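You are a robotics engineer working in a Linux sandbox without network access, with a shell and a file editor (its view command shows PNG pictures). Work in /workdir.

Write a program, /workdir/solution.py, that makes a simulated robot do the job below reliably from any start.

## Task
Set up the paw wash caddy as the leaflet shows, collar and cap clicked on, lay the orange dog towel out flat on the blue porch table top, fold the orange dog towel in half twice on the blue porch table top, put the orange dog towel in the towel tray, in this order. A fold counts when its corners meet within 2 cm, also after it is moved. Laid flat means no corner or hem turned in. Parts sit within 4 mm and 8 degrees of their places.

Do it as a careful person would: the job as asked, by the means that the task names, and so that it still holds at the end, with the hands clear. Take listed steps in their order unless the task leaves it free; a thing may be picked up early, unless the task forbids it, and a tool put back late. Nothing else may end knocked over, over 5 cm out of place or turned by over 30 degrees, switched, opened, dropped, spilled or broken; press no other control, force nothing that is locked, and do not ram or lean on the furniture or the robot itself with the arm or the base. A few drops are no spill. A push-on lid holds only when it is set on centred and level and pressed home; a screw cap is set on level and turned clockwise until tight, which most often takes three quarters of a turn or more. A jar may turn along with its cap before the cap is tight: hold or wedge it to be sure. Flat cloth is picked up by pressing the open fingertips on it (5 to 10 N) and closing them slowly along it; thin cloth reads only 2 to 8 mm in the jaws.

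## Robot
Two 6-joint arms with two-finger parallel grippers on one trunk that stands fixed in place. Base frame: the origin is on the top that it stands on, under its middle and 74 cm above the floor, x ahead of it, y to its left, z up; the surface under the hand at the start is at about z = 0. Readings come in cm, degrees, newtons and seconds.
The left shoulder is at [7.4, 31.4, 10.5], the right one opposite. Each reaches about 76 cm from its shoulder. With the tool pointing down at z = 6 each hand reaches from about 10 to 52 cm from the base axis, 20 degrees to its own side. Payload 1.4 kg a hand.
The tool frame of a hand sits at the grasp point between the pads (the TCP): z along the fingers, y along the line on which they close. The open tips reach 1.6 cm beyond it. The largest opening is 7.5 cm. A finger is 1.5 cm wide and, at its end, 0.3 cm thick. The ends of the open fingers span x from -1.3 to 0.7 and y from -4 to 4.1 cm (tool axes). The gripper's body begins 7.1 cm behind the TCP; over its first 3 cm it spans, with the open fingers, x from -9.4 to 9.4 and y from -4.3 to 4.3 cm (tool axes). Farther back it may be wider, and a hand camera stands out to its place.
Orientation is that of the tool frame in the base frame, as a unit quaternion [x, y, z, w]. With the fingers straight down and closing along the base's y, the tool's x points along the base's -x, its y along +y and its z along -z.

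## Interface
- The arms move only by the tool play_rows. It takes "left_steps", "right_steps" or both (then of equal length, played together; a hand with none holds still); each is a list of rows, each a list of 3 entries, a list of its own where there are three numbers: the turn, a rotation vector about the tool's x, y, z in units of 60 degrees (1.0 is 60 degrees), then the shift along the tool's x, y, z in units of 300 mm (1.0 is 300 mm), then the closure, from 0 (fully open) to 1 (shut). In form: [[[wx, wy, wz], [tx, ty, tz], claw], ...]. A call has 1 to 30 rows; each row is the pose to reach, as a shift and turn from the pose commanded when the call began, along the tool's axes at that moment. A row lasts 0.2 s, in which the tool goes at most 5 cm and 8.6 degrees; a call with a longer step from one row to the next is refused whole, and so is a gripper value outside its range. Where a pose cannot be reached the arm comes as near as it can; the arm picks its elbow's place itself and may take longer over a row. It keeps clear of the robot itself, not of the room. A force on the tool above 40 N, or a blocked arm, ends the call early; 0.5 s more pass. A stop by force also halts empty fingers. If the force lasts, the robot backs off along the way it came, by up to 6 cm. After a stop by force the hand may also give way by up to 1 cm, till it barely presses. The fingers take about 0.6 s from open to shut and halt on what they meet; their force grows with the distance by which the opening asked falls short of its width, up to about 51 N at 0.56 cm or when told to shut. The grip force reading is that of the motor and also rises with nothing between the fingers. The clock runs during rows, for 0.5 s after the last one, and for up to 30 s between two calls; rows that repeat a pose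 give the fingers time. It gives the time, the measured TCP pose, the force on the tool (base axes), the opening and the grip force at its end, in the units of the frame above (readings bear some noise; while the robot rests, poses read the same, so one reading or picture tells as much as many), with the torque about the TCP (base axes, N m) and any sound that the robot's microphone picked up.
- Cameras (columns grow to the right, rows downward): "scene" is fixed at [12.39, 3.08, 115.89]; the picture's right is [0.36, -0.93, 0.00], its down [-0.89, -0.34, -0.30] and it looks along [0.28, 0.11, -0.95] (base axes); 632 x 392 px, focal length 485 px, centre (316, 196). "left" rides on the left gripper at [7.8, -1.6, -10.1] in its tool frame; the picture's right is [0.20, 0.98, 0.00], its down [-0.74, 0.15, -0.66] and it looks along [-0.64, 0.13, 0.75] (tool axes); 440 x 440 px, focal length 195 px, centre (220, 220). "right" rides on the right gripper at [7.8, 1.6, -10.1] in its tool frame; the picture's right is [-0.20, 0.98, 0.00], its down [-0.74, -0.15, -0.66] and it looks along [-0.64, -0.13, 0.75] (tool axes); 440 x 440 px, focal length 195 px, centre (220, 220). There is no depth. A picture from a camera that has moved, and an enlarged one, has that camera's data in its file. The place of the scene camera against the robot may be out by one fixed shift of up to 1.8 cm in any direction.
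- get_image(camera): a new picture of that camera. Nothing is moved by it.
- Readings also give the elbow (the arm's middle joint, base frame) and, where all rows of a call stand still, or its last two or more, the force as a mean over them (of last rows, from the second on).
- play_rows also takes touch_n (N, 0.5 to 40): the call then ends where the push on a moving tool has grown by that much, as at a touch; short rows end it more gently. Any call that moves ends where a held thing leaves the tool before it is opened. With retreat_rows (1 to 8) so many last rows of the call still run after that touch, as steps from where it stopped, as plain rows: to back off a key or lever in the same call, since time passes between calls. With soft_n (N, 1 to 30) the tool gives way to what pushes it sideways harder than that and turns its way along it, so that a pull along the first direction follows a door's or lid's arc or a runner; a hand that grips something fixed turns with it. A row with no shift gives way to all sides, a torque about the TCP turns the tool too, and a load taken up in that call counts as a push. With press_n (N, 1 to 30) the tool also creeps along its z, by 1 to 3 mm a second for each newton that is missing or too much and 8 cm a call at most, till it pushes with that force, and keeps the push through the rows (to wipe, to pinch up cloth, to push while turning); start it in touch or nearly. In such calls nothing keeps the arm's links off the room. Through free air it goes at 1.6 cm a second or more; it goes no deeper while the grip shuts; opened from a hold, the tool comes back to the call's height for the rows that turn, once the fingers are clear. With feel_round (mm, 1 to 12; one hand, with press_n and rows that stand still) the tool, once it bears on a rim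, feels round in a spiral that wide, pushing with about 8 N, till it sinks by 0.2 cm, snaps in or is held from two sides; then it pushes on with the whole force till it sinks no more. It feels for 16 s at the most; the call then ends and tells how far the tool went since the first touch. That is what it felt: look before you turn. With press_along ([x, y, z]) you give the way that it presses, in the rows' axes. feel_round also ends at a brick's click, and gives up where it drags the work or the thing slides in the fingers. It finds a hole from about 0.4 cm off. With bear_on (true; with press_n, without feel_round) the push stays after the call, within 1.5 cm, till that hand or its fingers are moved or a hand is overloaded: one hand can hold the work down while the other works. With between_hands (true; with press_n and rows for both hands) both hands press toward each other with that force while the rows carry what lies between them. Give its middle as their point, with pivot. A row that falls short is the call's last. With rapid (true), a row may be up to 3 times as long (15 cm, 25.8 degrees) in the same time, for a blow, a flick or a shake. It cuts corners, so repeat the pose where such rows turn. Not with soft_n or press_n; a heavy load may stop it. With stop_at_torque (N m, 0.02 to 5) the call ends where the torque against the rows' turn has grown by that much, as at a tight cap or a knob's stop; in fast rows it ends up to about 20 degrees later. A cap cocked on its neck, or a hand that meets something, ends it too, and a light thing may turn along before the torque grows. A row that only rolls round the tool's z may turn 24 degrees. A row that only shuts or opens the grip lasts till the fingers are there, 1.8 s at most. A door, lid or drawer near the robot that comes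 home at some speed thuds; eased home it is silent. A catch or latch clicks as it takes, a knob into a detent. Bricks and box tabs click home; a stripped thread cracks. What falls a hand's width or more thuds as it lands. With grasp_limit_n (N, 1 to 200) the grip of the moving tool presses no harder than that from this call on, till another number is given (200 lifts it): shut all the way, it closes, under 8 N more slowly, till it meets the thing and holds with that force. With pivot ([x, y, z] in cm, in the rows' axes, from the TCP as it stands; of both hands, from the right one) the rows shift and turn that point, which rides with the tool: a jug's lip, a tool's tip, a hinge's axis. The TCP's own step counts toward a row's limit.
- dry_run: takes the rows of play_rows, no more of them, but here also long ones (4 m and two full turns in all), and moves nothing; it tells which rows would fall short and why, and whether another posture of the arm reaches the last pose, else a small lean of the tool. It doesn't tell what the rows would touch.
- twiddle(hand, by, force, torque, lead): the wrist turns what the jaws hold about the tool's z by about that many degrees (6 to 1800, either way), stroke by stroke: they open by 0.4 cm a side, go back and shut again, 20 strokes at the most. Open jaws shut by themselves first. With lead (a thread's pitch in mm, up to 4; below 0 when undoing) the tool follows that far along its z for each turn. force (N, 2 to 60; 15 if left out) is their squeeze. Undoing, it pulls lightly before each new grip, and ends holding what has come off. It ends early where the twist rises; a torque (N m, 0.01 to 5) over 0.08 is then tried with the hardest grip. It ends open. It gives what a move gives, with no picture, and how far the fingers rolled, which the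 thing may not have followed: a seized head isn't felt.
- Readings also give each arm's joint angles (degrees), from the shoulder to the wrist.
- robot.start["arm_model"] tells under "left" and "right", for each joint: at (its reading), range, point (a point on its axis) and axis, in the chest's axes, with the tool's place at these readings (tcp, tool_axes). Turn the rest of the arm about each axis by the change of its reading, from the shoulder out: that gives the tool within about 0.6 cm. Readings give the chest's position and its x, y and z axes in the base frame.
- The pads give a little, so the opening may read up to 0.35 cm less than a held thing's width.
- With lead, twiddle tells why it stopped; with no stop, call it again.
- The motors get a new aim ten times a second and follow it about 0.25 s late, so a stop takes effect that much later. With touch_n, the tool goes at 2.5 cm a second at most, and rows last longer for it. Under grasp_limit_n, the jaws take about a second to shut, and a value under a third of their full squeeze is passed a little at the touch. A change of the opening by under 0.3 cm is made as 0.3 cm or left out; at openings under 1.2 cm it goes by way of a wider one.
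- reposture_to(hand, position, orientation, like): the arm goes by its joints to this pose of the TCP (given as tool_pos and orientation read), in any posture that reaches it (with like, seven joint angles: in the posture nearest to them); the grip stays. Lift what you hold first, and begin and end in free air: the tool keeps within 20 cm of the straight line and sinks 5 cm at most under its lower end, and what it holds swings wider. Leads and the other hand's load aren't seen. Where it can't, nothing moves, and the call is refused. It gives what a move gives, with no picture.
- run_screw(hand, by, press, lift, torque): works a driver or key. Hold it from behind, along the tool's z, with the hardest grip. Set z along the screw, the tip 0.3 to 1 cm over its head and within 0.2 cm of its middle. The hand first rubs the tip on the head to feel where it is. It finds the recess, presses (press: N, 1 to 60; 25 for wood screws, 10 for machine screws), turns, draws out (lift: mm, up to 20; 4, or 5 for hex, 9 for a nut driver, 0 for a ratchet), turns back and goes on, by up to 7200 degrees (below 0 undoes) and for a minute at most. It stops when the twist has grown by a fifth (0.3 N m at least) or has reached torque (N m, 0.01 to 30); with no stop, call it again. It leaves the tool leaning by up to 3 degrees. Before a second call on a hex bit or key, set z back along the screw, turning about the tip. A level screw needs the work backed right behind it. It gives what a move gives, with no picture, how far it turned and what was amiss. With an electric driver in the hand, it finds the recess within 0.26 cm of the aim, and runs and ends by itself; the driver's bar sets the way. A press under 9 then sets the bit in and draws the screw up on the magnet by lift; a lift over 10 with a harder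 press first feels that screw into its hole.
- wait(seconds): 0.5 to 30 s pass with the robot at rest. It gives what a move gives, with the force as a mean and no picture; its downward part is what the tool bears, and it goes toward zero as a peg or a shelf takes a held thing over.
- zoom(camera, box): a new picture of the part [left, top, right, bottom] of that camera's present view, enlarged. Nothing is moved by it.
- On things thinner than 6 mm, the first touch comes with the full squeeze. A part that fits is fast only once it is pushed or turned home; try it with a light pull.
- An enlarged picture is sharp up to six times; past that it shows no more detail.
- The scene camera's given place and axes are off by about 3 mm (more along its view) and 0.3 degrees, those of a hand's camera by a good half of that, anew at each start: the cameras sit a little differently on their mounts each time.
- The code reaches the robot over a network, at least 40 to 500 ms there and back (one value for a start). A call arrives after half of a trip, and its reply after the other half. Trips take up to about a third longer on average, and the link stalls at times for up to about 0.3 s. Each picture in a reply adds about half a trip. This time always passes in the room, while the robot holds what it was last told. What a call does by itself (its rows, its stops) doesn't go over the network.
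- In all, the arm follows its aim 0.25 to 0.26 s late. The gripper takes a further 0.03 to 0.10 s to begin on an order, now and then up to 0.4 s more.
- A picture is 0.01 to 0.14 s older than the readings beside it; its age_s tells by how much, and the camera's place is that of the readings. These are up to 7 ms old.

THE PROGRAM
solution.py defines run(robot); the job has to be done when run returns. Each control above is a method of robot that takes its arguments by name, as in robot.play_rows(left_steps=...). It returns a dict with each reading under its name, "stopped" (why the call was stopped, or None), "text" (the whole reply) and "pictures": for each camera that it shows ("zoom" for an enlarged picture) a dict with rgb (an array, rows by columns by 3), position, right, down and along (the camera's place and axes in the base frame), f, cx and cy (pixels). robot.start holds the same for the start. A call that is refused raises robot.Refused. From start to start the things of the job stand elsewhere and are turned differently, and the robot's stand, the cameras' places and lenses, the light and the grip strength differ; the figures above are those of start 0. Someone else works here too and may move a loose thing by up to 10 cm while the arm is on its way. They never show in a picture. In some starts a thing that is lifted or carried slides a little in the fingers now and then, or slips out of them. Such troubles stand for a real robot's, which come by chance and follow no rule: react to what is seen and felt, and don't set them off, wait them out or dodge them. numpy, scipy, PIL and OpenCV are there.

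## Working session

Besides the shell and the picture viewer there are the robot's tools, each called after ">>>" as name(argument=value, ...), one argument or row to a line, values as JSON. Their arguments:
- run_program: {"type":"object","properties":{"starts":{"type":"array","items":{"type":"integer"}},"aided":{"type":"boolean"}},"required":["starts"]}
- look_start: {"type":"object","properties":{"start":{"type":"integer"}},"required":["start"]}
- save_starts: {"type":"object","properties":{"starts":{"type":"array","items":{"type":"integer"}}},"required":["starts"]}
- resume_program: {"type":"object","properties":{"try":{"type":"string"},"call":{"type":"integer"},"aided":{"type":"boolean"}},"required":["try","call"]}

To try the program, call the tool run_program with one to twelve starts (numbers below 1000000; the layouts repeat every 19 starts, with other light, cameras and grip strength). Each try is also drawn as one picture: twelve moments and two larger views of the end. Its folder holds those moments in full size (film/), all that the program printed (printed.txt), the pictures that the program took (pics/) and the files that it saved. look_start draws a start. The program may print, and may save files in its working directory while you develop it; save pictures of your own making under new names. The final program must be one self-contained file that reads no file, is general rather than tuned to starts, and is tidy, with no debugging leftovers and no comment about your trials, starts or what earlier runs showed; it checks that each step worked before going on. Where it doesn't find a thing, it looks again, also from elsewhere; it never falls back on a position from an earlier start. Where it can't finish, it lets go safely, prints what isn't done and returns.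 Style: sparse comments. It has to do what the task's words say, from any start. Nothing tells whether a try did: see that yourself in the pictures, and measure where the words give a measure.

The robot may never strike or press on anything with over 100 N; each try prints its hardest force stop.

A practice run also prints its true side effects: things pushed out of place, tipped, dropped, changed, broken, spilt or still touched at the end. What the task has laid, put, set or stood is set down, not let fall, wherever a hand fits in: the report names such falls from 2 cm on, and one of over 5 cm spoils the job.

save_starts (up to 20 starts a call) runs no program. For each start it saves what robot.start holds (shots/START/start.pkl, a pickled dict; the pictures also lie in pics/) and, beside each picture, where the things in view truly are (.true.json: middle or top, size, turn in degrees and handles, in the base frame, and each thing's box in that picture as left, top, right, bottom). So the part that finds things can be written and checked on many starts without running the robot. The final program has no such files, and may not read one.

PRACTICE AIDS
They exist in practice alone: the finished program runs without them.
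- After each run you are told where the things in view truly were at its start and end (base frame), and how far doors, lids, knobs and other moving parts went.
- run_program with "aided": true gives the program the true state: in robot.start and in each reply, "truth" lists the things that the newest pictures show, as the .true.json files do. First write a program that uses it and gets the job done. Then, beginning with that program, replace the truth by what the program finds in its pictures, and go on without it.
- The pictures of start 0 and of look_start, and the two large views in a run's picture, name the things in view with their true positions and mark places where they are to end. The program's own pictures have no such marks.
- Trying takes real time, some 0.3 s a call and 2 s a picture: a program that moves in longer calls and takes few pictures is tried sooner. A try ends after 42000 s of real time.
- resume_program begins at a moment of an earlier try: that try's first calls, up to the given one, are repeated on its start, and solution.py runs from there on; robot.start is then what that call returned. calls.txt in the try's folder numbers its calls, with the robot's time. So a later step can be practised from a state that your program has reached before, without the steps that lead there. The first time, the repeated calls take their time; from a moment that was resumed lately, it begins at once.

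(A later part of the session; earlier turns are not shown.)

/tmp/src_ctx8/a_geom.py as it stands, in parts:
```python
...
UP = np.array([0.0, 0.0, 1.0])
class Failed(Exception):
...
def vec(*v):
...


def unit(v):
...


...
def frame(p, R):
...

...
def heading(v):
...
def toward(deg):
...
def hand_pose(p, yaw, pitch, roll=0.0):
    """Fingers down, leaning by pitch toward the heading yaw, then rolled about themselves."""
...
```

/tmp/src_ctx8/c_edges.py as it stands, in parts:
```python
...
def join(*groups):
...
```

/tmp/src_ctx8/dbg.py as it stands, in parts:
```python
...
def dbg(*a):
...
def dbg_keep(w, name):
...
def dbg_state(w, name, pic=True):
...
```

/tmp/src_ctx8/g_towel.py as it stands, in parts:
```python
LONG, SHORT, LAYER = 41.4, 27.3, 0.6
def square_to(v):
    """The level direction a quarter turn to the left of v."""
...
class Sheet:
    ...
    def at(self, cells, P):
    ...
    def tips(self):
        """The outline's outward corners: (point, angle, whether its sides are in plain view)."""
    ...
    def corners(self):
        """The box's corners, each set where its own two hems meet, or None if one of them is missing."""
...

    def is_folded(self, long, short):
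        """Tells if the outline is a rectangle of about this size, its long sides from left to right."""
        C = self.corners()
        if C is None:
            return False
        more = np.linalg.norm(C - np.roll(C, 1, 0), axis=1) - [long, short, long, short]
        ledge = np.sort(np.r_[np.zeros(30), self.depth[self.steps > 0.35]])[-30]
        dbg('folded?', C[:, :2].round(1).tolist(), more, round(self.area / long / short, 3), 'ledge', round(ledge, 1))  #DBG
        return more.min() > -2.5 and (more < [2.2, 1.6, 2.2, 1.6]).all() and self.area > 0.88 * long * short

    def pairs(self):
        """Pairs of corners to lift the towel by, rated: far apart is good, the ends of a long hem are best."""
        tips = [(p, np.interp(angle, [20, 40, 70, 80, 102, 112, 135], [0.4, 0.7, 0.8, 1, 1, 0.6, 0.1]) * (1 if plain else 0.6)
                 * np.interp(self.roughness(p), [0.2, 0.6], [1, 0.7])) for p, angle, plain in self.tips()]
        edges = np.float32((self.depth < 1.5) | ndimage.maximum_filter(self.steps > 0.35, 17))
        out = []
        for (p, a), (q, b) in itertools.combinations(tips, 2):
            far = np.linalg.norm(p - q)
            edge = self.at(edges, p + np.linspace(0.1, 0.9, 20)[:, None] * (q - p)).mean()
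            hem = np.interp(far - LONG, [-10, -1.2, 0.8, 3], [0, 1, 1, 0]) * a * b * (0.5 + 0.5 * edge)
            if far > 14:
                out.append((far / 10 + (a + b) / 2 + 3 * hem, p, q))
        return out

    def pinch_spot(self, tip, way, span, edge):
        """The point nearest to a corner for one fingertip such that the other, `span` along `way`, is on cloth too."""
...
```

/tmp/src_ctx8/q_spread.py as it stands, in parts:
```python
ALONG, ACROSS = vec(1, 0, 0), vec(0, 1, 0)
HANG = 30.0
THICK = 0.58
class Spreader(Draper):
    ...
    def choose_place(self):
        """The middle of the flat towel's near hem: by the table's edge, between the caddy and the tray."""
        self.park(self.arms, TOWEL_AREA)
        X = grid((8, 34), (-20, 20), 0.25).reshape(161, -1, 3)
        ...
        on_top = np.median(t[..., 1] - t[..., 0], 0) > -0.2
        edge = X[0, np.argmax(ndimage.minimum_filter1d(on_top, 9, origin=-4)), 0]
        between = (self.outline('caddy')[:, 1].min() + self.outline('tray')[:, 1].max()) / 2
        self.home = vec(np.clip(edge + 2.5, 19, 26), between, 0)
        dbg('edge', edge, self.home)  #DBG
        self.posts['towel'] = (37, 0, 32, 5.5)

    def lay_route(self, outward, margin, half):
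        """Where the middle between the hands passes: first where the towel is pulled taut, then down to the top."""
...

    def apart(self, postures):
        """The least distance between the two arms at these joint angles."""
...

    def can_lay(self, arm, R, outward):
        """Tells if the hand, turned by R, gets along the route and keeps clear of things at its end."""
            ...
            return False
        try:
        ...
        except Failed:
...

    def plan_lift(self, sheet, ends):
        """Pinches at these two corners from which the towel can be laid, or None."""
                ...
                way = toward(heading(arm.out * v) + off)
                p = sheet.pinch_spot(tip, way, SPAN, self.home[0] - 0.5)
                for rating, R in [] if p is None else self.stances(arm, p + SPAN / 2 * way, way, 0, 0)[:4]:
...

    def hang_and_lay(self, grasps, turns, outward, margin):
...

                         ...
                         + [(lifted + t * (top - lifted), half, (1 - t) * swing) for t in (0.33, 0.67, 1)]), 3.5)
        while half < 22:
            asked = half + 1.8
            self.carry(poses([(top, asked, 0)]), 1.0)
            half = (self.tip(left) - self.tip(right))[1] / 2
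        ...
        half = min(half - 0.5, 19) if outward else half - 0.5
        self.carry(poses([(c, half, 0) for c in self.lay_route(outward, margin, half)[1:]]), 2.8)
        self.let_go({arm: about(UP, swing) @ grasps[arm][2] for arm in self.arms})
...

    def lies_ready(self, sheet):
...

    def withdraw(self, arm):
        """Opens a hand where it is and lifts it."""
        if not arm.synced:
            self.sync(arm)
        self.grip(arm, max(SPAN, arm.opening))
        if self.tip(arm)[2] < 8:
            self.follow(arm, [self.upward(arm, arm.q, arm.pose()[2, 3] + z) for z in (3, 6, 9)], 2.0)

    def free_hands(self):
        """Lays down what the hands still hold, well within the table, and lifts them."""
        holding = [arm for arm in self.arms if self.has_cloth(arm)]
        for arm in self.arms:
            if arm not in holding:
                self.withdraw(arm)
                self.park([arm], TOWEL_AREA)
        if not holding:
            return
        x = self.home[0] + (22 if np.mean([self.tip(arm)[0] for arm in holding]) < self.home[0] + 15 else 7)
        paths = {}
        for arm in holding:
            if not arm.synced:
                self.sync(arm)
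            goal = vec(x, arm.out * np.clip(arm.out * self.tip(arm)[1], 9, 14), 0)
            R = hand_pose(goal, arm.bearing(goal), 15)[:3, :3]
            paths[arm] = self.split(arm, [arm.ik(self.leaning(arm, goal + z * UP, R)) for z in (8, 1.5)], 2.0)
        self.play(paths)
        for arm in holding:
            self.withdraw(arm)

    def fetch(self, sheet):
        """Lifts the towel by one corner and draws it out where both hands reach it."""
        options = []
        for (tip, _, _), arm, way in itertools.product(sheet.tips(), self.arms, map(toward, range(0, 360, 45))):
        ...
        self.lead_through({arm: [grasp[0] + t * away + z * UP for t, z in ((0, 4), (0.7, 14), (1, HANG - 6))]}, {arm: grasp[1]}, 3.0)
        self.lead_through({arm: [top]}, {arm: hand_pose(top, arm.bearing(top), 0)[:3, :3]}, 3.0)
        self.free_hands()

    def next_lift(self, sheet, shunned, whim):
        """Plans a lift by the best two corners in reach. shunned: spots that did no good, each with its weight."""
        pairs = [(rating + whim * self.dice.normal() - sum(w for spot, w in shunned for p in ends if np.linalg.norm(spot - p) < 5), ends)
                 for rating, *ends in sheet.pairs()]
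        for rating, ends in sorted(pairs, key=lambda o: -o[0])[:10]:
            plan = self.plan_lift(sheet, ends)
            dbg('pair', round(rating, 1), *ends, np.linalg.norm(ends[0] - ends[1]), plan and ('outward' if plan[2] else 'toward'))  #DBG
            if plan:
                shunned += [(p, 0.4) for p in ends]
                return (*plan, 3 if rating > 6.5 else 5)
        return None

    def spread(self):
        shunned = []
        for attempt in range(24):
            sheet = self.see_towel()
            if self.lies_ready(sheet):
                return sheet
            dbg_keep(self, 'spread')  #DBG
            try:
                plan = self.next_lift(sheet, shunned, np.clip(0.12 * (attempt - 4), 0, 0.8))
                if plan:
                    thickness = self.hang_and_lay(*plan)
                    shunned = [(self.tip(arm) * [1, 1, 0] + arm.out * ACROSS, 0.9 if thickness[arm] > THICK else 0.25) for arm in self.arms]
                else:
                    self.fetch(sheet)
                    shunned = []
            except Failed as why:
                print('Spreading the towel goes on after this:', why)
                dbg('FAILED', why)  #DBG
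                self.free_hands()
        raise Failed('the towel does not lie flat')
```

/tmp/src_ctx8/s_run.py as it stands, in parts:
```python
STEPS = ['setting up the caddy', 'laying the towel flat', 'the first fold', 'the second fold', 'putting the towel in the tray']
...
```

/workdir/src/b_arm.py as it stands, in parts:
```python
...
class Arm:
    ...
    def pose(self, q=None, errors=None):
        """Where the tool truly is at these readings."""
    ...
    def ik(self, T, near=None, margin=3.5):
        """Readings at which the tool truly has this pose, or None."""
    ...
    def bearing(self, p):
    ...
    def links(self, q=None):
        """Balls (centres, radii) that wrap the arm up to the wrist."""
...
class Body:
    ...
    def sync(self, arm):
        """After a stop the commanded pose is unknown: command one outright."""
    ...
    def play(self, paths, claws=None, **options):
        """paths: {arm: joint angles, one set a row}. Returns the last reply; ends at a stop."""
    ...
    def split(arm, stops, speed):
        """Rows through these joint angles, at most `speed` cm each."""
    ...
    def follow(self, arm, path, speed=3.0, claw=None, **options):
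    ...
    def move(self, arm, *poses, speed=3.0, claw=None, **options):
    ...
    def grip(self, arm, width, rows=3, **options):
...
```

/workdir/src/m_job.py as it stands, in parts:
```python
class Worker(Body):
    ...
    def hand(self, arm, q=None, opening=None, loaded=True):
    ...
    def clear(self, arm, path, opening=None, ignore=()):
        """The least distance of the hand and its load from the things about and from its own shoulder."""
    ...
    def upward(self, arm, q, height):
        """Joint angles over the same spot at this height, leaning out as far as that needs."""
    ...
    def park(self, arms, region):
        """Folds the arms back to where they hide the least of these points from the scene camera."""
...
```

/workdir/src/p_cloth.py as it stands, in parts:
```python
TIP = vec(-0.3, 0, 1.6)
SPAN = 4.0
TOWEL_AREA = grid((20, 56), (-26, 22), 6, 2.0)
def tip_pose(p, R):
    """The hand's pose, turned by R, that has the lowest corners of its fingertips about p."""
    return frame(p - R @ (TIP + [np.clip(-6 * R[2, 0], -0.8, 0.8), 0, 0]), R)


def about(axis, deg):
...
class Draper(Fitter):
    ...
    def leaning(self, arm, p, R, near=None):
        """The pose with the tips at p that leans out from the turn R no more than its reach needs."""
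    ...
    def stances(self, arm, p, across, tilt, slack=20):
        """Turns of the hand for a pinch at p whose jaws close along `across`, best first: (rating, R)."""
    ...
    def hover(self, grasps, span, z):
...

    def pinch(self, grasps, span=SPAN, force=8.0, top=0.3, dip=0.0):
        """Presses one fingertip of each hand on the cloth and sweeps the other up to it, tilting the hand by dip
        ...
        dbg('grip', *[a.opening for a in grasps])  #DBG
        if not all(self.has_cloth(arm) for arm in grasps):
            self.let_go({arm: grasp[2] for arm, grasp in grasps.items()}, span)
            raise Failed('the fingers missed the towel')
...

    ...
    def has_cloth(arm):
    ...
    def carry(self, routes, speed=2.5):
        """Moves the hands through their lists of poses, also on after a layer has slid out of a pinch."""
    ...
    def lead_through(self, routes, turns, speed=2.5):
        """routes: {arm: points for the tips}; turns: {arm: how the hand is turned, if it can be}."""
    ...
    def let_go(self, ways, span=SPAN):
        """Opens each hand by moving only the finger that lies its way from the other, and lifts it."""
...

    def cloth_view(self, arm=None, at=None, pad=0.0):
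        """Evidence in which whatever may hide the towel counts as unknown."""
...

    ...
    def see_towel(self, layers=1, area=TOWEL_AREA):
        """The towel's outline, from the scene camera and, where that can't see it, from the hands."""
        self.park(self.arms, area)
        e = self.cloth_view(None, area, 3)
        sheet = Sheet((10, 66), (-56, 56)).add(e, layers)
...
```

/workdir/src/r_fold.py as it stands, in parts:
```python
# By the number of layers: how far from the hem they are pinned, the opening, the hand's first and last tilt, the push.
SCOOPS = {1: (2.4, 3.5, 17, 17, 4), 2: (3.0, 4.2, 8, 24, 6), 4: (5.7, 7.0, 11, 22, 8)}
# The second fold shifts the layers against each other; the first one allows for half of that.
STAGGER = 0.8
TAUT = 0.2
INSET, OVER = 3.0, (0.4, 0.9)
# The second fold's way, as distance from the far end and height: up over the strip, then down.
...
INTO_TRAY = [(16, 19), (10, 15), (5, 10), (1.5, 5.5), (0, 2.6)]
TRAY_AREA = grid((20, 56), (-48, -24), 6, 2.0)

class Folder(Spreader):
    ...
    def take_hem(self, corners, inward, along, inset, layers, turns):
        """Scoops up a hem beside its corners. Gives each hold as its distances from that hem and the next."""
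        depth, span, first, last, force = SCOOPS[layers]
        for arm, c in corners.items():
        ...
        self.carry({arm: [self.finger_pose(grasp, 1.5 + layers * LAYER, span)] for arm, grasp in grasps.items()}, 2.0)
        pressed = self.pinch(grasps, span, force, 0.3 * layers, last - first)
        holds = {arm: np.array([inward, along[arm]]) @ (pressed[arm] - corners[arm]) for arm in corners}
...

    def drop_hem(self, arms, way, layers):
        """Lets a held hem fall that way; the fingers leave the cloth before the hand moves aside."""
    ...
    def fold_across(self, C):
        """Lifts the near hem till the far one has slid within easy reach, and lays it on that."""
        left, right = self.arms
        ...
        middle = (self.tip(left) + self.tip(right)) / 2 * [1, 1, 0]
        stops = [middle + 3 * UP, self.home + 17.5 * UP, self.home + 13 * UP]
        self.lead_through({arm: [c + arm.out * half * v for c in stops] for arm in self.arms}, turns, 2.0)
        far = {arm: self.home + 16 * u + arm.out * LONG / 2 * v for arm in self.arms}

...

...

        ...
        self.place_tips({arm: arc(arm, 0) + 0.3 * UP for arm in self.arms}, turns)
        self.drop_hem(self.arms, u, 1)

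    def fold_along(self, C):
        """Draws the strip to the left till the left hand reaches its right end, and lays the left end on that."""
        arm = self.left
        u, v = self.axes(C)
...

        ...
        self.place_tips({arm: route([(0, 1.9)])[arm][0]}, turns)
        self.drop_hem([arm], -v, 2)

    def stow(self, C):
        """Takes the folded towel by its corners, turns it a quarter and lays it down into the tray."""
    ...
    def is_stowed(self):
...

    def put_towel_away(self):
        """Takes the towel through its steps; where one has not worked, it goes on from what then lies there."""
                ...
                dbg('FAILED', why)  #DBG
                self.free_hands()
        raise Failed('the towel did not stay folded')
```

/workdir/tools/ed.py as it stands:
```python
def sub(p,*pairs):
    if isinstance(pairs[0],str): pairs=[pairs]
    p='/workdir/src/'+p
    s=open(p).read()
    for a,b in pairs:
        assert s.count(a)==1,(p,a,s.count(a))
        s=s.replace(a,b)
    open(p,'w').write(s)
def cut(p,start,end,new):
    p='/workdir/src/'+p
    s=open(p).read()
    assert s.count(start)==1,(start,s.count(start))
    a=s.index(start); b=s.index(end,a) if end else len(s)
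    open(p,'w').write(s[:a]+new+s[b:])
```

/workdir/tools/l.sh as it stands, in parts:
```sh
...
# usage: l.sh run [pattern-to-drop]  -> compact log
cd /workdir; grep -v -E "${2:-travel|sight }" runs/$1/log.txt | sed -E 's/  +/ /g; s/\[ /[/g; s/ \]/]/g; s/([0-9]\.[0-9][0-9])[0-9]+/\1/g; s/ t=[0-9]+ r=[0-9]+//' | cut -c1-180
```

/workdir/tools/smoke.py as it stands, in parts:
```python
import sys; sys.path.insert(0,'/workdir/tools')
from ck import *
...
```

```bash
cd /workdir && for d in runs/043_*; do echo "== $d $(tail -1 $d/calls.txt | cut -c1-40) lifts $(grep -c 'pressed' $d/log.txt)"; grep -hE "FAILED|STOPPED" $d/log.txt | sed -E 's/ t=[0-9]+ r=[0-9]+//' | cut -c1-130 | awk '{n=$1; $1=""; c[$0]++; w[$0]=w[$0] n} END{for(k in c) print c[k], k, w[k]}'; done
```

```text
== runs/043_start41 140 215.1 s get_image lifts 0
1  FAILED washer the left hand was stopped on its way: stopped in row 5 (left hand): the held thing left the tool; the commanded [58]
4  FAILED washer a part was moved [79][99][119][139]
1  STOPPED a part was moved [140]
== runs/043_start43 1462 2664.2 s play_rows lifts 56
8  FAILED the towel slipped out of the fingers [541][594][687][754][855][1112][1181][1218]
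12  FAILED the right hand was stopped on its way: out of reach [1336][1347][1358][1369][1380][1391][1402][1413][1424][1435][1446][1457]
1  FAILED balm a part was moved [210]
1  FAILED the towel does not lie flat [947]
1  STOPPED the towel did not stay folded [1462]
19  FAILED the fingers missed the towel [576][617][655][707][739][790][824][840][927][943][967][1017][1033][1049][1081][1097][1166][1272][1292]
== runs/043_start44 1273 2839.7 s zoom lifts 53
3  FAILED the towel slipped out of the fingers [881][964][1148]
6  FAILED the fingers missed the towel [602][735][900][916][1057][1073]
== runs/043_start46 699 1064.7 s zoom lifts 17
1  FAILED the fingers missed the towel [470]
== runs/043_start48 811 1481.6 s play_rows lifts 22
1  FAILED the towel slipped out of the fingers [427]
1  STOPPED the left hand was stopped on its way: out of reach [811]
1  FAILED the right hand was stopped on its way: out of reach [809]
2  FAILED the fingers missed the towel [489][636]
== runs/043_start49 187 306.0 s get_image lifts 0
4  FAILED liner a part was moved [123][144][165][186]
1  FAILED washer the place for the washer is not where it was [60]
1  FAILED liner the left hand was stopped on its way: stopped in row 8 (left hand): the held thing left the tool; the commanded [102]
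1  STOPPED a part was moved [187]
== runs/043_start50 870 1407.5 s zoom lifts 27
1  FAILED the towel slipped out of the fingers [761]
6  FAILED the fingers missed the towel [495][511][542][558][589][727]
== runs/043_start51 938 1831.7 s play_rows lifts 29
1  FAILED the towel slipped out of the fingers [760]
2  FAILED a hand was stopped: out of reach [723][929]
1  FAILED cap the cap does not go in [294]
2  FAILED the fingers missed the towel [641][811]
1  STOPPED reposture_to was refused: it found no way there; nothing moved [938]
== runs/043_start52 952 1751.1 s zoom lifts 27
1  FAILED the towel slipped out of the fingers [774]
1  FAILED reposture_to was refused: it found no way there; nothing moved [719]
1  FAILED cap a part was moved [257]
3  FAILED the corner of the towel is not where it was [825][841][857]
1  FAILED the fingers missed the towel [759]
== runs/043_start53 1177 2305.6 s zoom lifts 45
2  FAILED the towel slipped out of the fingers [623][682]
3  FAILED the fingers missed the towel [854][870][1035]
== runs/043_start54 234 363.9 s get_image lifts 0
5  FAILED liner a part was moved [153][173][193][213][233]
1  FAILED washer the washer does not go in [106]
1  STOPPED a part was moved [234]
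== runs/043_start55 983 1811.3 s play_rows lifts 32
3  FAILED the towel slipped out of the fingers [634][687][964]
1  FAILED brush the place for the brush is not where it was [200]
1  FAILED the right hand cannot reach [33. 2. 25.] [979]
7  FAILED the fingers missed the towel [473][554][570][603][619][653][708]
4  FAILED balm the place for the balm is not where it was [239][249][259][269]
1  STOPPED reposture_to was refused: it found no way there; nothing moved [983]
```

```bash
cd /workdir && cat > /tmp/t9.py <<'E'
import re,glob,numpy as np
rows=[]
for f in sorted(glob.glob('/workdir/runs/043_start*/log.txt')):
    L=[l.split('] ',1) for l in open(f) if l.startswith('[')]
    mode=None
    for i,(h,l) in enumerate(L):
        if l.startswith('pair') : mode='lift'
        if l.startswith('corner'): mode='fold'
        if l.startswith('grip') and mode=='lift' and len(l.split())==3:
            o=[float(x) for x in l.split()[1:]]
            res='ok'
            for h2,l2 in L[i+1:i+14]:
                if l2.startswith('FAILED'): res=l2.strip()[7:30]; break
                if l2.startswith('towel'): break
            pr=[l2.strip() for h2,l2 in L[i-3:i] if l2.startswith(('pressed','shut'))]
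            rows.append((min(o),res,f.split('/')[-2][9:]+h.split()[0],o,pr))
import collections
for lo,hi in((0,.1),(.1,.16),(.16,.2),(.2,.24),(.24,.28),(.28,.35),(.35,.5),(.5,3)):
    print(lo,hi,collections.Counter(r[1] for r in rows if lo<=r[0]<hi))
for r in rows:
    if r[0]<.1: print(r[2],r[3],re.sub(r'  +',' ',' '.join(r[4]))[:190])
E
python3 /tmp/t9.py | head -48
```

```text
0 0.1 Counter({'the fingers missed the ': 46, 'reposture_to was refuse': 1})
0.1 0.16 Counter({'the towel slipped out o': 9, 'the fingers missed the ': 1})
0.16 0.2 Counter({'the towel slipped out o': 3})
0.2 0.24 Counter()
0.24 0.28 Counter({'ok': 9, 'the towel slipped out o': 3})
0.28 0.35 Counter({'ok': 33, 'the towel slipped out o': 1})
0.35 0.5 Counter({'ok': 133, 'the towel slipped out o': 2, 'a hand was stopped: out': 2, 'the right hand cannot r': 1})
0.5 3 Counter({'ok': 11})
43[574 [0.0, 0.42] pressed [-0. 0.07 0.29 10.4 ] [-0.31 -0.23 0.08 7.1 ] shut [ 0.95 0.88 0.29 0. 12.7 ] [-1.31 -1.31 -0.01 0.42 11. ]
43[615 [0.0, 0.38] pressed [-0.11 0.05 0.47 4.3 ] [-0.24 -0.01 0.52 10. ] shut [ 0.16 0.5 0.53 0. 16.3 ] [ 0.03 -1.15 0.43 0.38 50.7 ]
43[653 [0.0, 0.38] pressed [-0.05 0.15 0.76 14.2 ] [ 0.03 0.21 -0. 5.7 ] shut [-0.63 0.48 0.68 0. 33.4 ] [ 1.07 -0.79 0.01 0.38 51.2 ]
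43[705 [0.34, 0.0] pressed [-0.1 0.1 0.76 12.1 ] [-0.05 -0.05 0.06 6. ] shut [-0.13 0.9 0.75 0.34 51.2 ] [-0.18 -1.44 -0.01 0. 3.3 ]
43[737 [0.0, 0.04] pressed [-0.09 0.28 0.3 10.4 ] [ 0.02 0.04 -0.01 7.7 ] shut [-0.69 0.96 0.27 0.04 3.8 ] [ 0.74 -0.83 0.02 0.08 3.2 ]
43[788 [0.38, 0.0] pressed [ 0.13 -0.01 1.05 15.3 ] [-0.06 -0.04 -0. 6.4 ] shut [-0.4 0.65 0.79 0.38 44.8 ] [ 0.76 -1.15 -0.01 0. 39.3 ]
43[822 [0.49, 0.0] pressed [-0.14 0.12 0.86 11.2 ] [-0.09 0.25 0.35 9.6 ] shut [ 0.49 0.87 0.99 0.57 21.5 ] [-0.16 -0.91 0.29 0. 39.9 ]
43[838 [0.57, 0.0] pressed [ 0.14 -0.15 0.97 12.3 ] [-0.31 0.17 0.34 9.6 ] shut [ 0.16 1.13 1.05 0.57 42.4 ] [-0.21 -0.96 0.3 0. 39.4 ]
43[925 [0.42, 0.0] pressed [-0.01 0.15 0.44 8.9 ] [-0.14 -0.05 0.46 10. ] shut [-0.22 1.19 0.29 0.42 32.4 ] [-0.15 -0.61 0.4 0. 3. ]
43[941 [0.38, 0.0] pressed [-0.19 0.19 0.54 10. ] [-0.18 -0.11 0.45 10.2 ] shut [-0.24 1.01 0.51 0.38 29.5 ] [-0.21 -0.57 0.38 0. 2.8 ]
43[965 [0.53, 0.0] pressed [-0.13 0.15 0.6 10.1 ] [-0.23 -0.11 0.45 9.8 ] shut [-0.2 0.64 0.57 0.53 40.3 ] [-0.25 -0.57 0.41 0. 3. ]
43[1015 [0.49, 0.04] pressed [-0.17 0.07 0.48 9.4 ] [-0.22 -0.17 0.21 8.8 ] shut [-0.27 0.99 0.31 0.49 33.7 ] [-0.24 -0.9 0.14 0.04 0.2 ]
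43[1031 [0.53, 0.0] pressed [-0.17 0.14 0.31 10.1 ] [-0.24 -0.2 0.23 8.7 ] shut [-0.3 1.11 0.27 0.53 29.3 ] [-0.28 -0.79 0.16 0. 1.1 ]
43[1047 [0.53, 0.04] pressed [-0.16 0.08 0.3 9.3 ] [-0.25 -0.21 0.18 8.5 ] shut [-0.3 1.18 0.26 0.53 29.3 ] [-0.32 -0.62 0.15 0.04 0.7 ]
43[1079 [0.0, 0.0] pressed [-0.25 0.14 0.39 10.8 ] [-0.29 -0.23 0.31 10.4 ] shut [-0.35 0.71 0.3 0. 2.4 ] [-0.82 -1.43 0.18 0. 39.4 ]
43[1095 [0.38, 0.0] pressed [-0.24 0.14 0.46 10.3 ] [-0.13 -0.19 0.35 8.5 ] shut [-0.38 0.85 0.31 0.34 51.1 ] [-0.31 -1.39 0.27 0. 39.3 ]
43[1164 [0.3, 0.0] pressed [-0.18 0. 0.49 10.8 ] [-0.3 -0.2 0.13 8.3 ] shut [ 0.74 0.59 0.48 0.27 51. ] [-0.8 -1.09 0.05 0. 39.4 ]
43[1270 [0.0, 0.42] pressed [-0.17 0.03 0.3 6.9 ] [-0.13 0.07 0.03 6.3 ] shut [-1.3 0.11 0.29 0. 3.1 ] [ 0.26 -1.21 0.02 0.42 51.4 ]
43[1290 [0.0, 0.34] pressed [-0.15 0.15 0.28 6.4 ] [-0.2 -0.17 0.08 5.7 ] shut [ 1.07 0.61 0.28 0.38 31.3 ] [-0.55 -1.13 -0.01 0.34 13.4 ]
44[600 [0.36, 0.05] pressed [-0.29 0.09 0.42 12.7 ] [-0.24 -0.04 0.5 11. ] shut [-0.19 0.81 0.41 0.62 6.1 ] [-0.2 -1.31 0.49 0.07 3. ]
44[733 [0.0, 0.48] pressed [ 0.11 -0.06 0.52 10.7 ] [-0.02 -0.06 0.47 10.8 ] shut [ 0.14 1.02 0.49 0. 38.6 ] [ 0.15 -1.05 0.45 0.48 18.5 ]
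44[914 [0.36, 0.0] pressed [-0.1 0.05 0.38 8. ] [-0.33 0. 0.38 8.6 ] shut [-0.3 0.99 0.35 0.36 40.8 ] [ 0.93 -0.66 0.38 0. 44.7 ]
44[1055 [0.46, 0.0] pressed [-0.1 0.12 0.41 10. ] [-0.18 -0.18 0.27 9.6 ] shut [-0.16 1.19 0.4 0.5 24.2 ] [-0.4 -1.11 0.26 0.24 5.9 ]
44[1071 [0.38, 0.05] pressed [-0.04 -0.02 0.61 6.1 ] [0.52 0.17 0.73 9.1 ] shut [ 0.02 0.69 0.65 0.36 46.8 ] [ 0.54 -0.97 0.71 0.07 3. ]
46[468 [0.43, 0.0] pressed [-0.02 0.11 0.09 10.3 ] [-0.13 -0.2 0.2 9.3 ] shut [-0.26 0.91 0.11 0.43 28.7 ] [-0.2 -1.13 0.21 0. 39.3 ]
48[487 [0.4, 0.0] pressed [-0.24 0.14 0.34 8.1 ] [-0.18 -0.13 0.34 10.1 ] shut [-0.31 0.68 0.27 0.37 54.2 ] [-0.24 -0.87 0.36 0. 41.7 ]
48[634 [0.53, 0.0] pressed [-0.07 0.06 1.02 13.6 ] [-0.06 0.1 1. 11. ] shut [ 0.31 0.75 1.01 0.53 39.8 ] [-0.21 -0.18 1.02 0. 42.1 ]
50[493 [0.0, 0.3] pressed [-0.07 0.08 0.27 7.2 ] [-0.34 -0.13 0.5 10.9 ] shut [-0.16 0.89 0.25 0. 2.7 ] [ 0.01 -1.18 0.48 0.3 56.7 ]
50[509 [0.0, 0.38] pressed [-0.06 0.08 0.25 8.1 ] [-0.34 -0.08 0.47 12.3 ] shut [-0.17 0.97 0.22 0. 2.4 ] [-0.1 -1.14 0.48 0.38 56.7 ]
50[540 [0.0, 0.42] pressed [-0.04 0.14 0.24 7.3 ] [-0.18 -0.11 0.31 9.6 ] shut [-0.14 0.7 0.25 0. 4.6 ] [-0.06 -1.1 0.33 0.46 16. ]
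50[556 [0.0, 0.34] pressed [-0.13 0.15 0.28 7.2 ] [-0.17 -0.15 0.45 11.3 ] shut [-0.18 0.78 0.25 0. 3. ] [-0.31 -1.02 0.33 0.34 56.8 ]
50[587 [0.0, 0.42] pressed [-0.16 0.17 0.24 7.5 ] [-0.22 -0.21 0.55 12.6 ] shut [0.08 0.75 0.24 0. 5. ] [-0.78 -1.19 0.65 0.46 57.7 ]
50[725 [0.0, 0.42] pressed [-0.06 0.18 0.28 5.6 ] [-0.05 -0.1 0.28 9.2 ] shut [0.09 0.78 0.26 0. 5.9 ] [-1.59 -0.34 0.28 0.42 20. ]
51[639 [0.0, 0.35] pressed [-0.07 -0.08 0.26 11. ] [-0.27 -0.15 0.51 8.9 ] shut [0.29 0.84 0.29 0. 2.8 ] [-0.22 -0.6 0.52 0.35 51.1 ]
51[809 [0.46, 0.03] pressed [-0.03 -0.17 0.28 10.1 ] [-0.23 -0.08 0.62 6.4 ] shut [ 0.85 0.65 0.25 0.46 28.8 ] [-0.04 -0.86 0.63 0.05 1.1 ]
52[719 [0.47, 0.0] pressed [ 0.01 -0.03 1.16 16.5 ] [-0.12 0.1 1.06 10.1 ] shut [-1.29 0.91 1.44 1.87 2.7 ] [ 1.08 -0.4 1.27 1.94 0.1 ]
52[757 [0.0, 0.11] pressed [-0.07 0.08 0.42 10.9 ] [-0.11 0.05 0.29 9.5 ] shut [-0.4 0.83 0.45 0. 44.6 ] [-0.03 -1.34 0.32 0.18 6. ]
53[852 [0.0, 0.42] pressed [-0.14 -0. 0.49 6.5 ] [-0.09 -0.13 0.8 9.1 ] shut [-0.02 0.75 0.47 0. 13. ] [-0.27 -1.3 0.8 0.42 18.9 ]
53[868 [0.0, 0.32] pressed [-0.2 0.07 0.4 8.6 ] [-0.2 -0.04 0.8 10.5 ] shut [-0.1 0.57 0.38 0. 7.1 ] [-0.28 -0.73 0.82 0.32 56.1 ]
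53[1033 [0.0, 0.38] pressed [-0.23 0.1 0.4 10.9 ] [-0.36 -0.03 0.36 8.8 ] shut [ 0.25 0.62 0.43 0. 34. ] [-1.41 0.1 0.32 0.38 55.8 ]
```

```bash
cd /workdir && cp -r src /tmp/src_ctx9 && cat > /tmp/e1.py <<'E'
import sys; sys.path.insert(0,'/workdir/tools')
from ed import *
sub('p_cloth.py',
('''    """The hand's pose, turned by R, that has the lowest corners of its fingertips about p."""
    return frame(p - R @ (TIP + [np.clip(-6 * R[2, 0], -0.8, 0.8), 0, 0]), R)''',
'''    """The hand's pose, turned by R, that has its fingertips over p and their lowest corners at its height."""
    return frame(p - R @ TIP + 0.8 * abs(R[2, 0]) * UP, R)'''),
('''top=0.3, dip=0.0):''','''top=0.3, dip=0.0, least=0.22):'''),
('''        if not all(self.has_cloth(arm) for arm in grasps):
            self.let_go(''','''        if min(arm.opening for arm in grasps) < least:
            self.let_go('''),
('''    def cloth_view(self''','''    def withdraw(self, arm):
        """Opens a hand where it is and lifts it."""
        if not arm.synced:
            self.sync(arm)
        if arm.opening < SPAN - 1:
            self.grip(arm, SPAN)
        if self.tip(arm)[2] < 7:
            self.follow(arm, [self.upward(arm, arm.q, arm.pose()[2, 3] + z) for z in (3, 6, 9)], 2.0)

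    def free_hands(self):
        """Lays down what the hands still hold, well within the table, and lifts them."""
        holding = [arm for arm in self.arms if self.has_cloth(arm)]
        for arm in self.arms:
            if arm not in holding:
                self.withdraw(arm)
                if holding:
                    self.park([arm], TOWEL_AREA)
        if not holding:
            return
        x = self.home[0] + (22 if np.mean([self.tip(arm)[0] for arm in holding]) < self.home[0] + 15 else 7)
        paths = {}
        for arm in holding:
            if not arm.synced:
                self.sync(arm)
            goal = vec(x, arm.out * np.clip(arm.out * self.tip(arm)[1], 13 if holding[1:] else 9, 14), 0)
            R = hand_pose(goal, arm.bearing(goal), 15)[:3, :3]
            paths[arm] = self.split(arm, [arm.ik(self.leaning(arm, goal + z * UP, R)) for z in (8, 1.5)], 2.0)
        self.play(paths)
        for arm in holding:
            self.withdraw(arm)

    def cloth_view(self'''),
('''        self.park(self.arms, area)
        e = self.cloth_view(None, area, 3)''','''        self.free_hands()
        self.park(self.arms, area)
        e = self.cloth_view(None, area, 3)'''),
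)
cut('q_spread.py','    def withdraw(self','    def fetch(','')
sub('q_spread.py',
('np.clip(edge + 2.5, 19, 26)','np.clip(edge + 2.5, 20.5, 26)'),
('''        self.lead_through({arm: [top]}, {arm: hand_pose(top, arm.bearing(top), 0)[:3, :3]}, 3.0)
        self.free_hands()
''','''        self.lead_through({arm: [top]}, {arm: hand_pose(top, arm.bearing(top), 0)[:3, :3]}, 3.0)
        self.free_hands()
'''),
)
cut('q_spread.py','    def apart(self','    def can_lay','''    def apart(self, poses):
        """The least distance between the two arms with the hands at these poses."""
        postures = {arm: arm.ik(T, margin=0) for arm, T in poses.items()}
        (a, r), (b, s) = (join(self.hand(arm, q, SPAN), arm.links(q)) for arm, q in postures.items())
        return (np.linalg.norm(a[:, None] - b, axis=2) - r[:, None] - s).min()

''')
cut('q_spread.py','    def plan_lift(','        while half < 22','''    def hanging(self, stops, turns):
        """Poses for both hands. stops: (middle, half the distance of the hands, how far their line is still to turn)."""
        return {arm: [self.leaning(arm, c + arm.out * h * toward(90 - a), about(UP, -a) @ turns[arm]) for c, h, a in stops]
                for arm in self.arms}

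    def lift_route(self, tips, outward):
        """The stops from these two points of the towel up to where it is pulled taut."""
        middle, line = tips.mean(0), tips[0] - tips[1]
        half, swing = np.hypot(*line[:2]) / 2, 90 - heading(line)
        top = self.lay_route(outward, 0, half)[0]
        away = max(0.0, 27 - tips[:, 0].min()) * ALONG
        lifted = middle + away + (HANG - 6) * UP
        return ([(c, half, swing) for c in (middle + 4 * UP, middle + 0.7 * away + 14 * UP, lifted)]
                + [(lifted + t * (top - lifted), half, (1 - t) * swing) for t in (0.33, 0.67, 1)])

    def plan_lift(self, sheet, ends, whim):
        """Pinches at these two corners from which the towel can be laid, or None."""
        ends = sorted(ends, key=lambda p: -p[1])
        far, v = np.linalg.norm(ends[0] - ends[1]), unit(ends[0] - ends[1])
        outward = (sheet.middle - ends[0]) @ square_to(v) > 4 and far < LONG + 2
        grasps, turns = {}, {}
        for arm, tip in zip(self.arms, ends):
            options = []
            for off in sorted((0, 20, -20, 45, -45, 70, -70), key=lambda a: abs(a) + 100 * whim * self.dice.normal()):
                way = toward(heading(arm.out * v) + off)
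                p = sheet.pinch_spot(tip, way, SPAN, self.home[0] - 2.5 - 2 * (self.home[0] < 21))
                for rating, R in [] if p is None else self.stances(arm, p + SPAN / 2 * way, way, 0, 0)[:4]:
                    level = hand_pose(p, heading(-R[:, 0]) + 90 - heading(v), 0)[:3, :3]
                    if self.can_lay(arm, level, outward):
                        options.append((rating - 0.012 * abs(off) - 0.3 * np.linalg.norm(p + SPAN / 2 * way - tip), (p, R, way), level))
                        break
                if options and max(o[0] for o in options) > 0.2 - 2 * whim:
                    break
            if not options or max(o[0] for o in options) < -2.5:
                return None
            _, grasps[arm], turns[arm] = max(options, key=lambda o: o[0])
        stops = self.lift_route(np.array([p for p, _, _ in grasps.values()]), outward)
        try:
            poses = self.hanging(stops + [(self.lay_route(outward, 5, 0)[-1], stops[0][1] + 1, 0)], turns)
        except Failed:
            return None
        if min(self.apart(dict(zip(poses, pair))) for pair in zip(*poses.values())) < 4.5:
            return None
        return grasps, turns, outward

    def hang_and_lay(self, grasps, turns, outward, margin):
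        """Gives how thick the cloth was in each hand."""
        left, right = self.arms
        self.hover(grasps, SPAN, 2.5)
        self.pinch(grasps)
        thickness = {arm: arm.opening for arm in self.arms}
        stops = self.lift_route(np.array([self.tip(left), self.tip(right)]), outward)
        top, half, swing = stops[-1][0], stops[0][1], stops[0][2]
        self.carry(self.hanging(stops, turns), 3.5)
''')
sub('q_spread.py',
('self.carry(poses([(top, asked, 0)]), 1.0)','self.carry(self.hanging([(top, asked, 0)], turns), 1.0)'),
('self.carry(poses([(c, half, 0) for c in self.lay_route(outward, margin, half)[1:]]), 2.8)','self.carry(self.hanging([(c, half, 0) for c in self.lay_route(outward, margin, half)[1:]], turns), 2.8)'),
('self.home[0] - 2.5 - 2 * (self.home[0] < 21))','self.edge + 2)'),
('p = sheet.pinch_spot(tip, way, SPAN, self.home[0] - 0.5)','p = sheet.pinch_spot(tip, way, SPAN, self.edge + 2)'),
('        edge = X[0, np.argmax','        self.edge = X[0, np.argmax'),
('np.clip(edge + 2.5,','np.clip(self.edge + 2.5,'),
("dbg('edge', edge,","dbg('edge', self.edge,"),
)
cut('q_spread.py','    def next_lift(',None,'''    def next_lift(self, sheet, shunned, whim):
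        """Lifts the towel by the best two corners in reach. shunned: spots that did no good, each with its weight."""
        def blame(p):
            return sum(weight for spot, weight in shunned if np.linalg.norm(spot - p) < 5)

        pairs = [(rating + whim * self.dice.normal() - blame(p) - blame(q), sorted((p, q), key=lambda c: -c[1]))
                 for rating, p, q in sheet.pairs()]
        for rating, ends in sorted(pairs, key=lambda o: -o[0])[:10]:
            plan = self.plan_lift(sheet, ends, min(0.5, max(map(blame, ends))))
            dbg('pair', round(rating, 1), *ends, np.linalg.norm(ends[0] - ends[1]), plan and ('outward' if plan[2] else 'toward'))  #DBG
            if plan:
                owed = [blame(p) for p in ends]
                shunned += [(p, 0.3) for p in ends]
                thickness = self.hang_and_lay(*plan, 3 if rating > 6.5 else 5)
                shunned[:] = [(self.tip(arm) * [1, 1, 0] + arm.out * ACROSS, 0.7 * old + (0.9 if thickness[arm] > THICK else 0.25))
                              for arm, old in zip(self.arms, owed)]
                return
        shunned.clear()
        self.fetch(sheet)

    def spread(self):
        shunned = []
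        for attempt in range(30):
            try:
                sheet = self.see_towel()
                if self.lies_ready(sheet):
                    return sheet
                dbg_keep(self, 'spread')  #DBG
                self.next_lift(sheet, shunned, np.clip(0.12 * (attempt - 4), 0, 0.8))
            except Failed as why:
                print('Spreading the towel goes on after this:', why)
                dbg('FAILED', why)  #DBG
        raise Failed('the towel does not lie flat')
''')
sub('g_towel.py',
('* a * b * (0.5 + 0.5 * edge)','* a * b * np.interp(edge, [0.5, 0.95], [0.15, 1])'),
('''        ledge = np.sort(np.r_[np.zeros(30), self.depth[self.steps > 0.35]])[-30]
        dbg('folded?', C[:, :2].round(1).tolist(), more, round(self.area / long / short, 3), 'ledge', round(ledge, 1))  #DBG
''','''        dbg('folded?', C[:, :2].round(1).tolist(), more, round(self.area / long / short, 3), 'ledge', round(self.ledge(), 1))  #DBG
'''),
('''    def is_folded(self''','''    def ledge(self):
        """How far within the outline the hems of upper layers lie."""
        return np.sort(np.r_[np.zeros(30), self.depth[self.steps > 0.35]])[-30]

    def is_folded(self'''),
)
sub('r_fold.py',
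('''# By the number of layers: how far from the hem they are pinned, the opening, the hand's first and last tilt, the push.
SCOOPS = {1: (2.4, 3.5, 17, 17, 4), 2: (3.0, 4.2, 8, 24, 6), 4: (5.7, 7.0, 11, 22, 8)}''',
'''# By the number of layers: how far from the hem they are pinned, the opening, the hand's first and last tilt, the push,
# and the least that they read in the jaws.
SCOOPS = {1: (2.4, 3.5, 17, 17, 4, 0.2), 2: (3.0, 4.2, 8, 24, 6, 0.33), 4: (5.7, 7.0, 11, 22, 8, 0.9)}'''),
('STAGGER = 0.8','STAGGER = 0.7'),
('INSET, OVER = 3.0, (0.4, 0.9)','INSET, OVER = 4.5, (0.4, 0.9)'),
('depth, span, first, last, force = SCOOPS[layers]','depth, span, first, last, force, least = SCOOPS[layers]'),
('0.3 * layers, last - first)','0.3 * layers, last - first, least)'),
('''        stops = [middle + 3 * UP, self.home + 17.5 * UP, self.home + 13 * UP]''',
'''        anchor = self.home - 2 * ALONG
        stops = [middle + 3 * UP, anchor + 17.5 * UP, anchor + 13 * UP]'''),
('far = {arm: self.home + 16 * u','far = {arm: anchor + 16 * u'),
('''        self.drop_hem(self.arms, u, 1)
''','''        self.drop_hem(self.arms, u, 1)
        return far[left], far[right] - STAGGER * v
'''),
('''        self.drop_hem([arm], -v, 2)
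''','''        self.drop_hem([arm], -v, 2)
        return [end]
'''),
('"""Lifts the near hem till the far one has slid within easy reach, and lays it on that."""','"""Lifts the near hem till the far one has slid within easy reach, and lays it on that. Gives the corners aimed at."""'),
('''"""Draws the strip to the left till the left hand reaches its right end, and lays the left end on that."""''','''"""Draws the strip to the left till the left hand reaches its right end, and lays the left end on that.
        Gives the corner aimed at."""'''),
)
cut('r_fold.py','    def put_towel_away(',None,'''    def is_true(self, sheet, aims, layers, leeway):
        """Tells if a fold came out true: no hem lies far within the outline, and none far beyond the corners aimed at."""
        if not sheet.is_folded(LONG * 2 / layers, SHORT / 2):
            return False
        beyond = max(np.linalg.norm(sheet.corners() - p, axis=1).min() for p in aims)
        dbg('true?', layers, *[min(sheet.corners() - p, key=np.linalg.norm)[:2] for p in aims], 'beyond', round(beyond, 2), 'ledge', round(sheet.ledge(), 2))  #DBG
        return beyond < BEYOND[layers] + leeway and sheet.ledge() < LEDGE[layers] + leeway

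    def step(self, move, layers, long):
        """Makes a move on the folded towel, again if that was missed and the towel still lies as it did."""
        for attempt in range(4):
            sheet = self.see_towel(layers)
            if not sheet.is_folded(long, SHORT / 2) or sheet.ledge() > LEDGE[layers] + 1:
                break
            try:
                return move(sheet.corners())
            except Failed as why:
                print('Folding the towel goes on after this:', why)
                dbg('FAILED', why)  #DBG
        raise Failed('the fold has come undone')

    def fold_and_stow(self, sheet, leeway):
        aims = self.fold_across(sheet.corners())
        sheet = self.see_towel(2)
        dbg_state(self, 'half'); dbg_keep(self, 'half')  #DBG
        if not self.is_true(sheet, aims, 2, leeway):
            raise Failed('the corners of the first fold do not meet')
        self.done.append(STEPS[2])
        aims = self.step(self.fold_along, sheet, 2)
        sheet = self.see_towel(4)
        dbg_state(self, 'quarter'); dbg_keep(self, 'quarter')  #DBG
        if not self.is_true(sheet, aims, 4, leeway):
            raise Failed('the corners of the second fold do not meet')
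        self.done.append(STEPS[3])
        self.step(self.stow, sheet, 4)
        stowed = self.is_stowed()
        dbg_state(self, 'tray')  #DBG
        if not stowed:
            raise Failed('the towel does not lie folded in the tray')
        self.done.append(STEPS[4])

    def put_towel_away(self):
        """Takes the towel through its steps; where one has not worked, it is laid flat again."""
        self.choose_place()
        for attempt in range(10):
            del self.done[1:]
            sheet = self.spread()
            self.done.append(STEPS[1])
            dbg_state(self, 'flat'); dbg_keep(self, 'flat')  #DBG
            try:
                return self.fold_and_stow(sheet, 0.15 * max(0, attempt - 3))
            except Failed as why:
                print('Folding the towel begins again after this:', why)
                dbg('FAILED', why)  #DBG
        raise Failed('the towel did not stay folded')
''')
cut('r_fold.py','    def step(self','    def fold_and_stow','''    def step(self, move, sheet, layers):
        """Makes a move on the folded towel, again if that was missed and the towel still lies as it did."""
        ledge = sheet.ledge()
        for attempt in range(4):
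            try:
                return move(sheet.corners())
            except Failed as why:
                print('Folding the towel goes on after this:', why)
                dbg('FAILED', why)  #DBG
            sheet = self.see_towel(layers)
            dbg_state(self, 'again')  #DBG
            if not sheet.is_folded(LONG * 2 / layers, SHORT / 2) or sheet.ledge() > max(ledge + 0.3, LEDGE[layers]):
                break
        raise Failed('the fold has come undone')

''')
sub('r_fold.py',('TRAY_AREA =','''# By the number of layers: how far a hem may lie within the outline, and how far beyond the corner aimed at.
LEDGE, BEYOND = {2: 1.9, 4: 2.4}, {2: 1.4, 4: 1.8}
TRAY_AREA ='''))
E
python3 /tmp/e1.py && python3 tools/build.py lib && cat tools/smoke.py /tmp/t1.py; ls runs/043_start50/ck_*; grep -n "pair\|FAILED" runs/043_start50/log.txt | sed -E 's/  +/ /g' | head -30 | cut -c1-140
```

```text
2522 lines
import sys; sys.path.insert(0,'/workdir/tools')
from ck import *
import time
os.chdir('/tmp')
sol.dbg_img=lambda *a:None; sol.dbg_keep=lambda *a:None
class Fake(Folder):
    cloth=0.45
    def call(self,name,**a):
        sol._STATE['reply']={'left_gripper_force':0,'right_gripper_force':0}
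        for arm in self.arms:
            rows=a.get(arm.side+'_steps')
            if rows:
                last=np.eye(4)
                for r in rows:
                    T=frame(np.array(r[1])*30,turn(np.radians(np.array(r[0])*60))); d=gap(last,T); last=T
                    assert d[0]<5 and d[1]<8.6,d
                    assert 0<=r[2]<=1
            arm.q=arm.aim.copy(); arm.opening=max(self.cloth,OPEN*(1-arm.claw))
        return {'stopped':None}
    def look(self,arm=None,at=None,pad=0):
        v=self.cameras['scene' if arm is None else arm.side].at(self.survey.scene() if arm is None else arm.camera())
        h,w=v.rgb.shape[:2]
        X=v.on_plane(np.stack(np.meshgrid(np.arange(w),np.arange(h)),-1),0.3)
        (x0,x1),(y0,y1)=self.rect()
        m=(X[...,0]>x0)&(X[...,0]<x1)&(X[...,1]>y0)&(X[...,1]<y1)
        return View(np.uint8(np.where(m[...,None],[170,65,30],[130,155,180])),v.T,v.f,v.c)
def fake(f):
    w=load(f)[0]; w.__class__=Fake; w.tables={}; w.home=vec(22,-1,0); w.posts['towel']=(37,0,32,5.5)
    w.rect=lambda:((24,51.3),(-21.7,19.7)); w.evidence(); return w
import sys; sys.path.insert(0,'/workdir/tools')
from smoke import *
w=fake('/workdir/runs/038_start41/ck_spread_446.pkl')
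s=w.see_towel(); print(w.lies_ready(s)); C=s.corners()
for ends in (C[[0,3]],C[[1,2]]):
    t=time.time(); plan=w.plan_lift(s,list(ends)); print(plan and plan[2], time.time()-t); w.hang_and_lay(*plan,3); w.park(w.arms,TOWEL_AREA)
w.fetch(s)
w.rect=lambda:((24,51.3),(-21.7,19.7)) if w.left.claw<0.9 else ((20,38),(-21.7,19.7))
w.fold_across(C)
w.rect=lambda:((24,38),(-21.7,19.7)) if w.left.claw<0.9 or w.tip(w.left)[2]<1.5 else ((24,38),(-4,25))
s=w.see_towel(2); print(s.is_folded(LONG,SHORT/2)); w.fold_along(s.corners())
w.rect=lambda:((24,38),(-4,17)); w.cloth=1.5; w.moved=lambda n:False
s=w.see_towel(4); print(s.is_folded(LONG/2,SHORT/2)); w.stow(s.corners())
runs/043_start50/ck_both_316.pkl
runs/043_start50/ck_flat_372.pkl
runs/043_start50/ck_flat_612.pkl
runs/043_start50/ck_flat_786.pkl
runs/043_start50/ck_half_404.pkl
runs/043_start50/ck_half_644.pkl
runs/043_start50/ck_half_817.pkl
runs/043_start50/ck_quarter_433.pkl
runs/043_start50/ck_quarter_675.pkl
runs/043_start50/ck_quarter_846.pkl
runs/043_start50/ck_spread_322.pkl
runs/043_start50/ck_spread_341.pkl
runs/043_start50/ck_spread_356.pkl
runs/043_start50/ck_spread_436.pkl
runs/043_start50/ck_spread_452.pkl
runs/043_start50/ck_spread_471.pkl
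runs/043_start50/ck_spread_486.pkl
runs/043_start50/ck_spread_502.pkl
runs/043_start50/ck_spread_518.pkl
runs/043_start50/ck_spread_533.pkl
runs/043_start50/ck_spread_549.pkl
runs/043_start50/ck_spread_565.pkl
runs/043_start50/ck_spread_580.pkl
runs/043_start50/ck_spread_596.pkl
runs/043_start50/ck_spread_682.pkl
runs/043_start50/ck_spread_698.pkl
runs/043_start50/ck_spread_718.pkl
runs/043_start50/ck_spread_738.pkl
runs/043_start50/ck_spread_753.pkl
runs/043_start50/ck_spread_771.pkl
286:[322 t=396 r=627] pair 3.7 [52.45 8.35 0. ] [ 32.8 -15.35 0. ] 30.786563627660552 toward
300:[341 t=438 r=827] pair 6.8 [47.2 14.95 0. ] [ 27.4 -21.05 0. ] 41.08576395784771 outward
311:[356 t=475 r=933] pair 6.8 [ 52.9 -20.3 0. ] [54.25 18.85 0. ] 39.173268947076274 outward
372:[436 t=598 r=1284] pair 3.4 [42.25 15.7 0. ] [30.4 -6.5 0. ] 25.164707429254793 toward
383:[452 t=637 r=1466] pair 3.8 [45.25 13.15 0. ] [ 28. -11.75 0. ] 30.291459192320037 toward
397:[471 t=679 r=1555] pair 7.6 [29.2 20.65 0. ] [ 24.85 -20.9 0. ] 41.777087021475865 toward
407:[486 t=710 r=1632] pair 7.4 [ 38.5 -23.75 0. ] [41.5 17.35 0. ] 41.2093436006929 outward
413:[495 t=728 r=1657] FAILED the fingers missed the towel
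419:[502 t=737 r=1665] pair 6.5 [ 38.5 -23.45 0. ] [41.65 17.35 0. ] 40.92141859711084 outward
425:[511 t=754 r=1690] FAILED the fingers missed the towel
431:[518 t=763 r=1697] pair 6.5 [24.25 18.4 0. ] [ 25.45 -22.4 0. ] 40.81764324406749 toward
441:[533 t=794 r=1766] pair 6.5 [ 38.35 -22.7 0. ] [41.65 18.4 0. ] 41.23226891646842 outward
447:[542 t=810 r=1790] FAILED the fingers missed the towel
453:[549 t=818 r=1796] pair 6.8 [41.95 18.55 0. ] [ 39.25 -22.7 0. ] 41.33826919453654 outward
459:[558 t=840 r=1837] FAILED the fingers missed the towel
465:[565 t=849 r=1846] pair 6.8 [24.7 19.6 0. ] [ 25.75 -20.9 0. ] 40.51360882468962 toward
476:[580 t=880 r=1948] pair 6.8 [41.5 19.6 0. ] [ 25.15 -20.3 0. ] 43.11997796845415 toward
482:[589 t=898 r=1990] FAILED the fingers missed the towel
489:[596 t=907 r=1997] pair 6.8 [41.5 19.9 0. ] [ 39.7 -21.5 0. ] 41.439111959596424 outward
557:[682 t=1028 r=2250] pair 3.3 [42.85 -4.25 0. ] [28. 15.55 0. ] 24.74999999999988 toward
568:[698 t=1068 r=2401] pair 5.7 [50.65 15.25 0. ] [17.35 -4.25 0. ] 38.58937677651711 toward
581:[718 t=1117 r=2507] pair 6.9 [ 40.3 -24.5 0. ] [49. 14.8 0. ] 40.25145960086381 outward
587:[727 t=1137 r=2537] FAILED the fingers missed the towel
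595:[738 t=1156 r=2551] pair 7.1 [ 39.7 -25.4 0. ] [49.6 14.5 0. ] 41.1098528335966 outward
606:[753 t=1201 r=2632] pair 8.2 [27.4 19.6 0. ] [ 30.25 -22.1 0. ] 41.79727861954612 toward
613:[761 t=1218 r=2666] FAILED the towel slipped out of the fingers
618:[771 t=1233 r=2726] pair 7.5 [ 54.7 -19.85 0. ] [52.45 21.4 0. ] 41.31131806176084 outward
```

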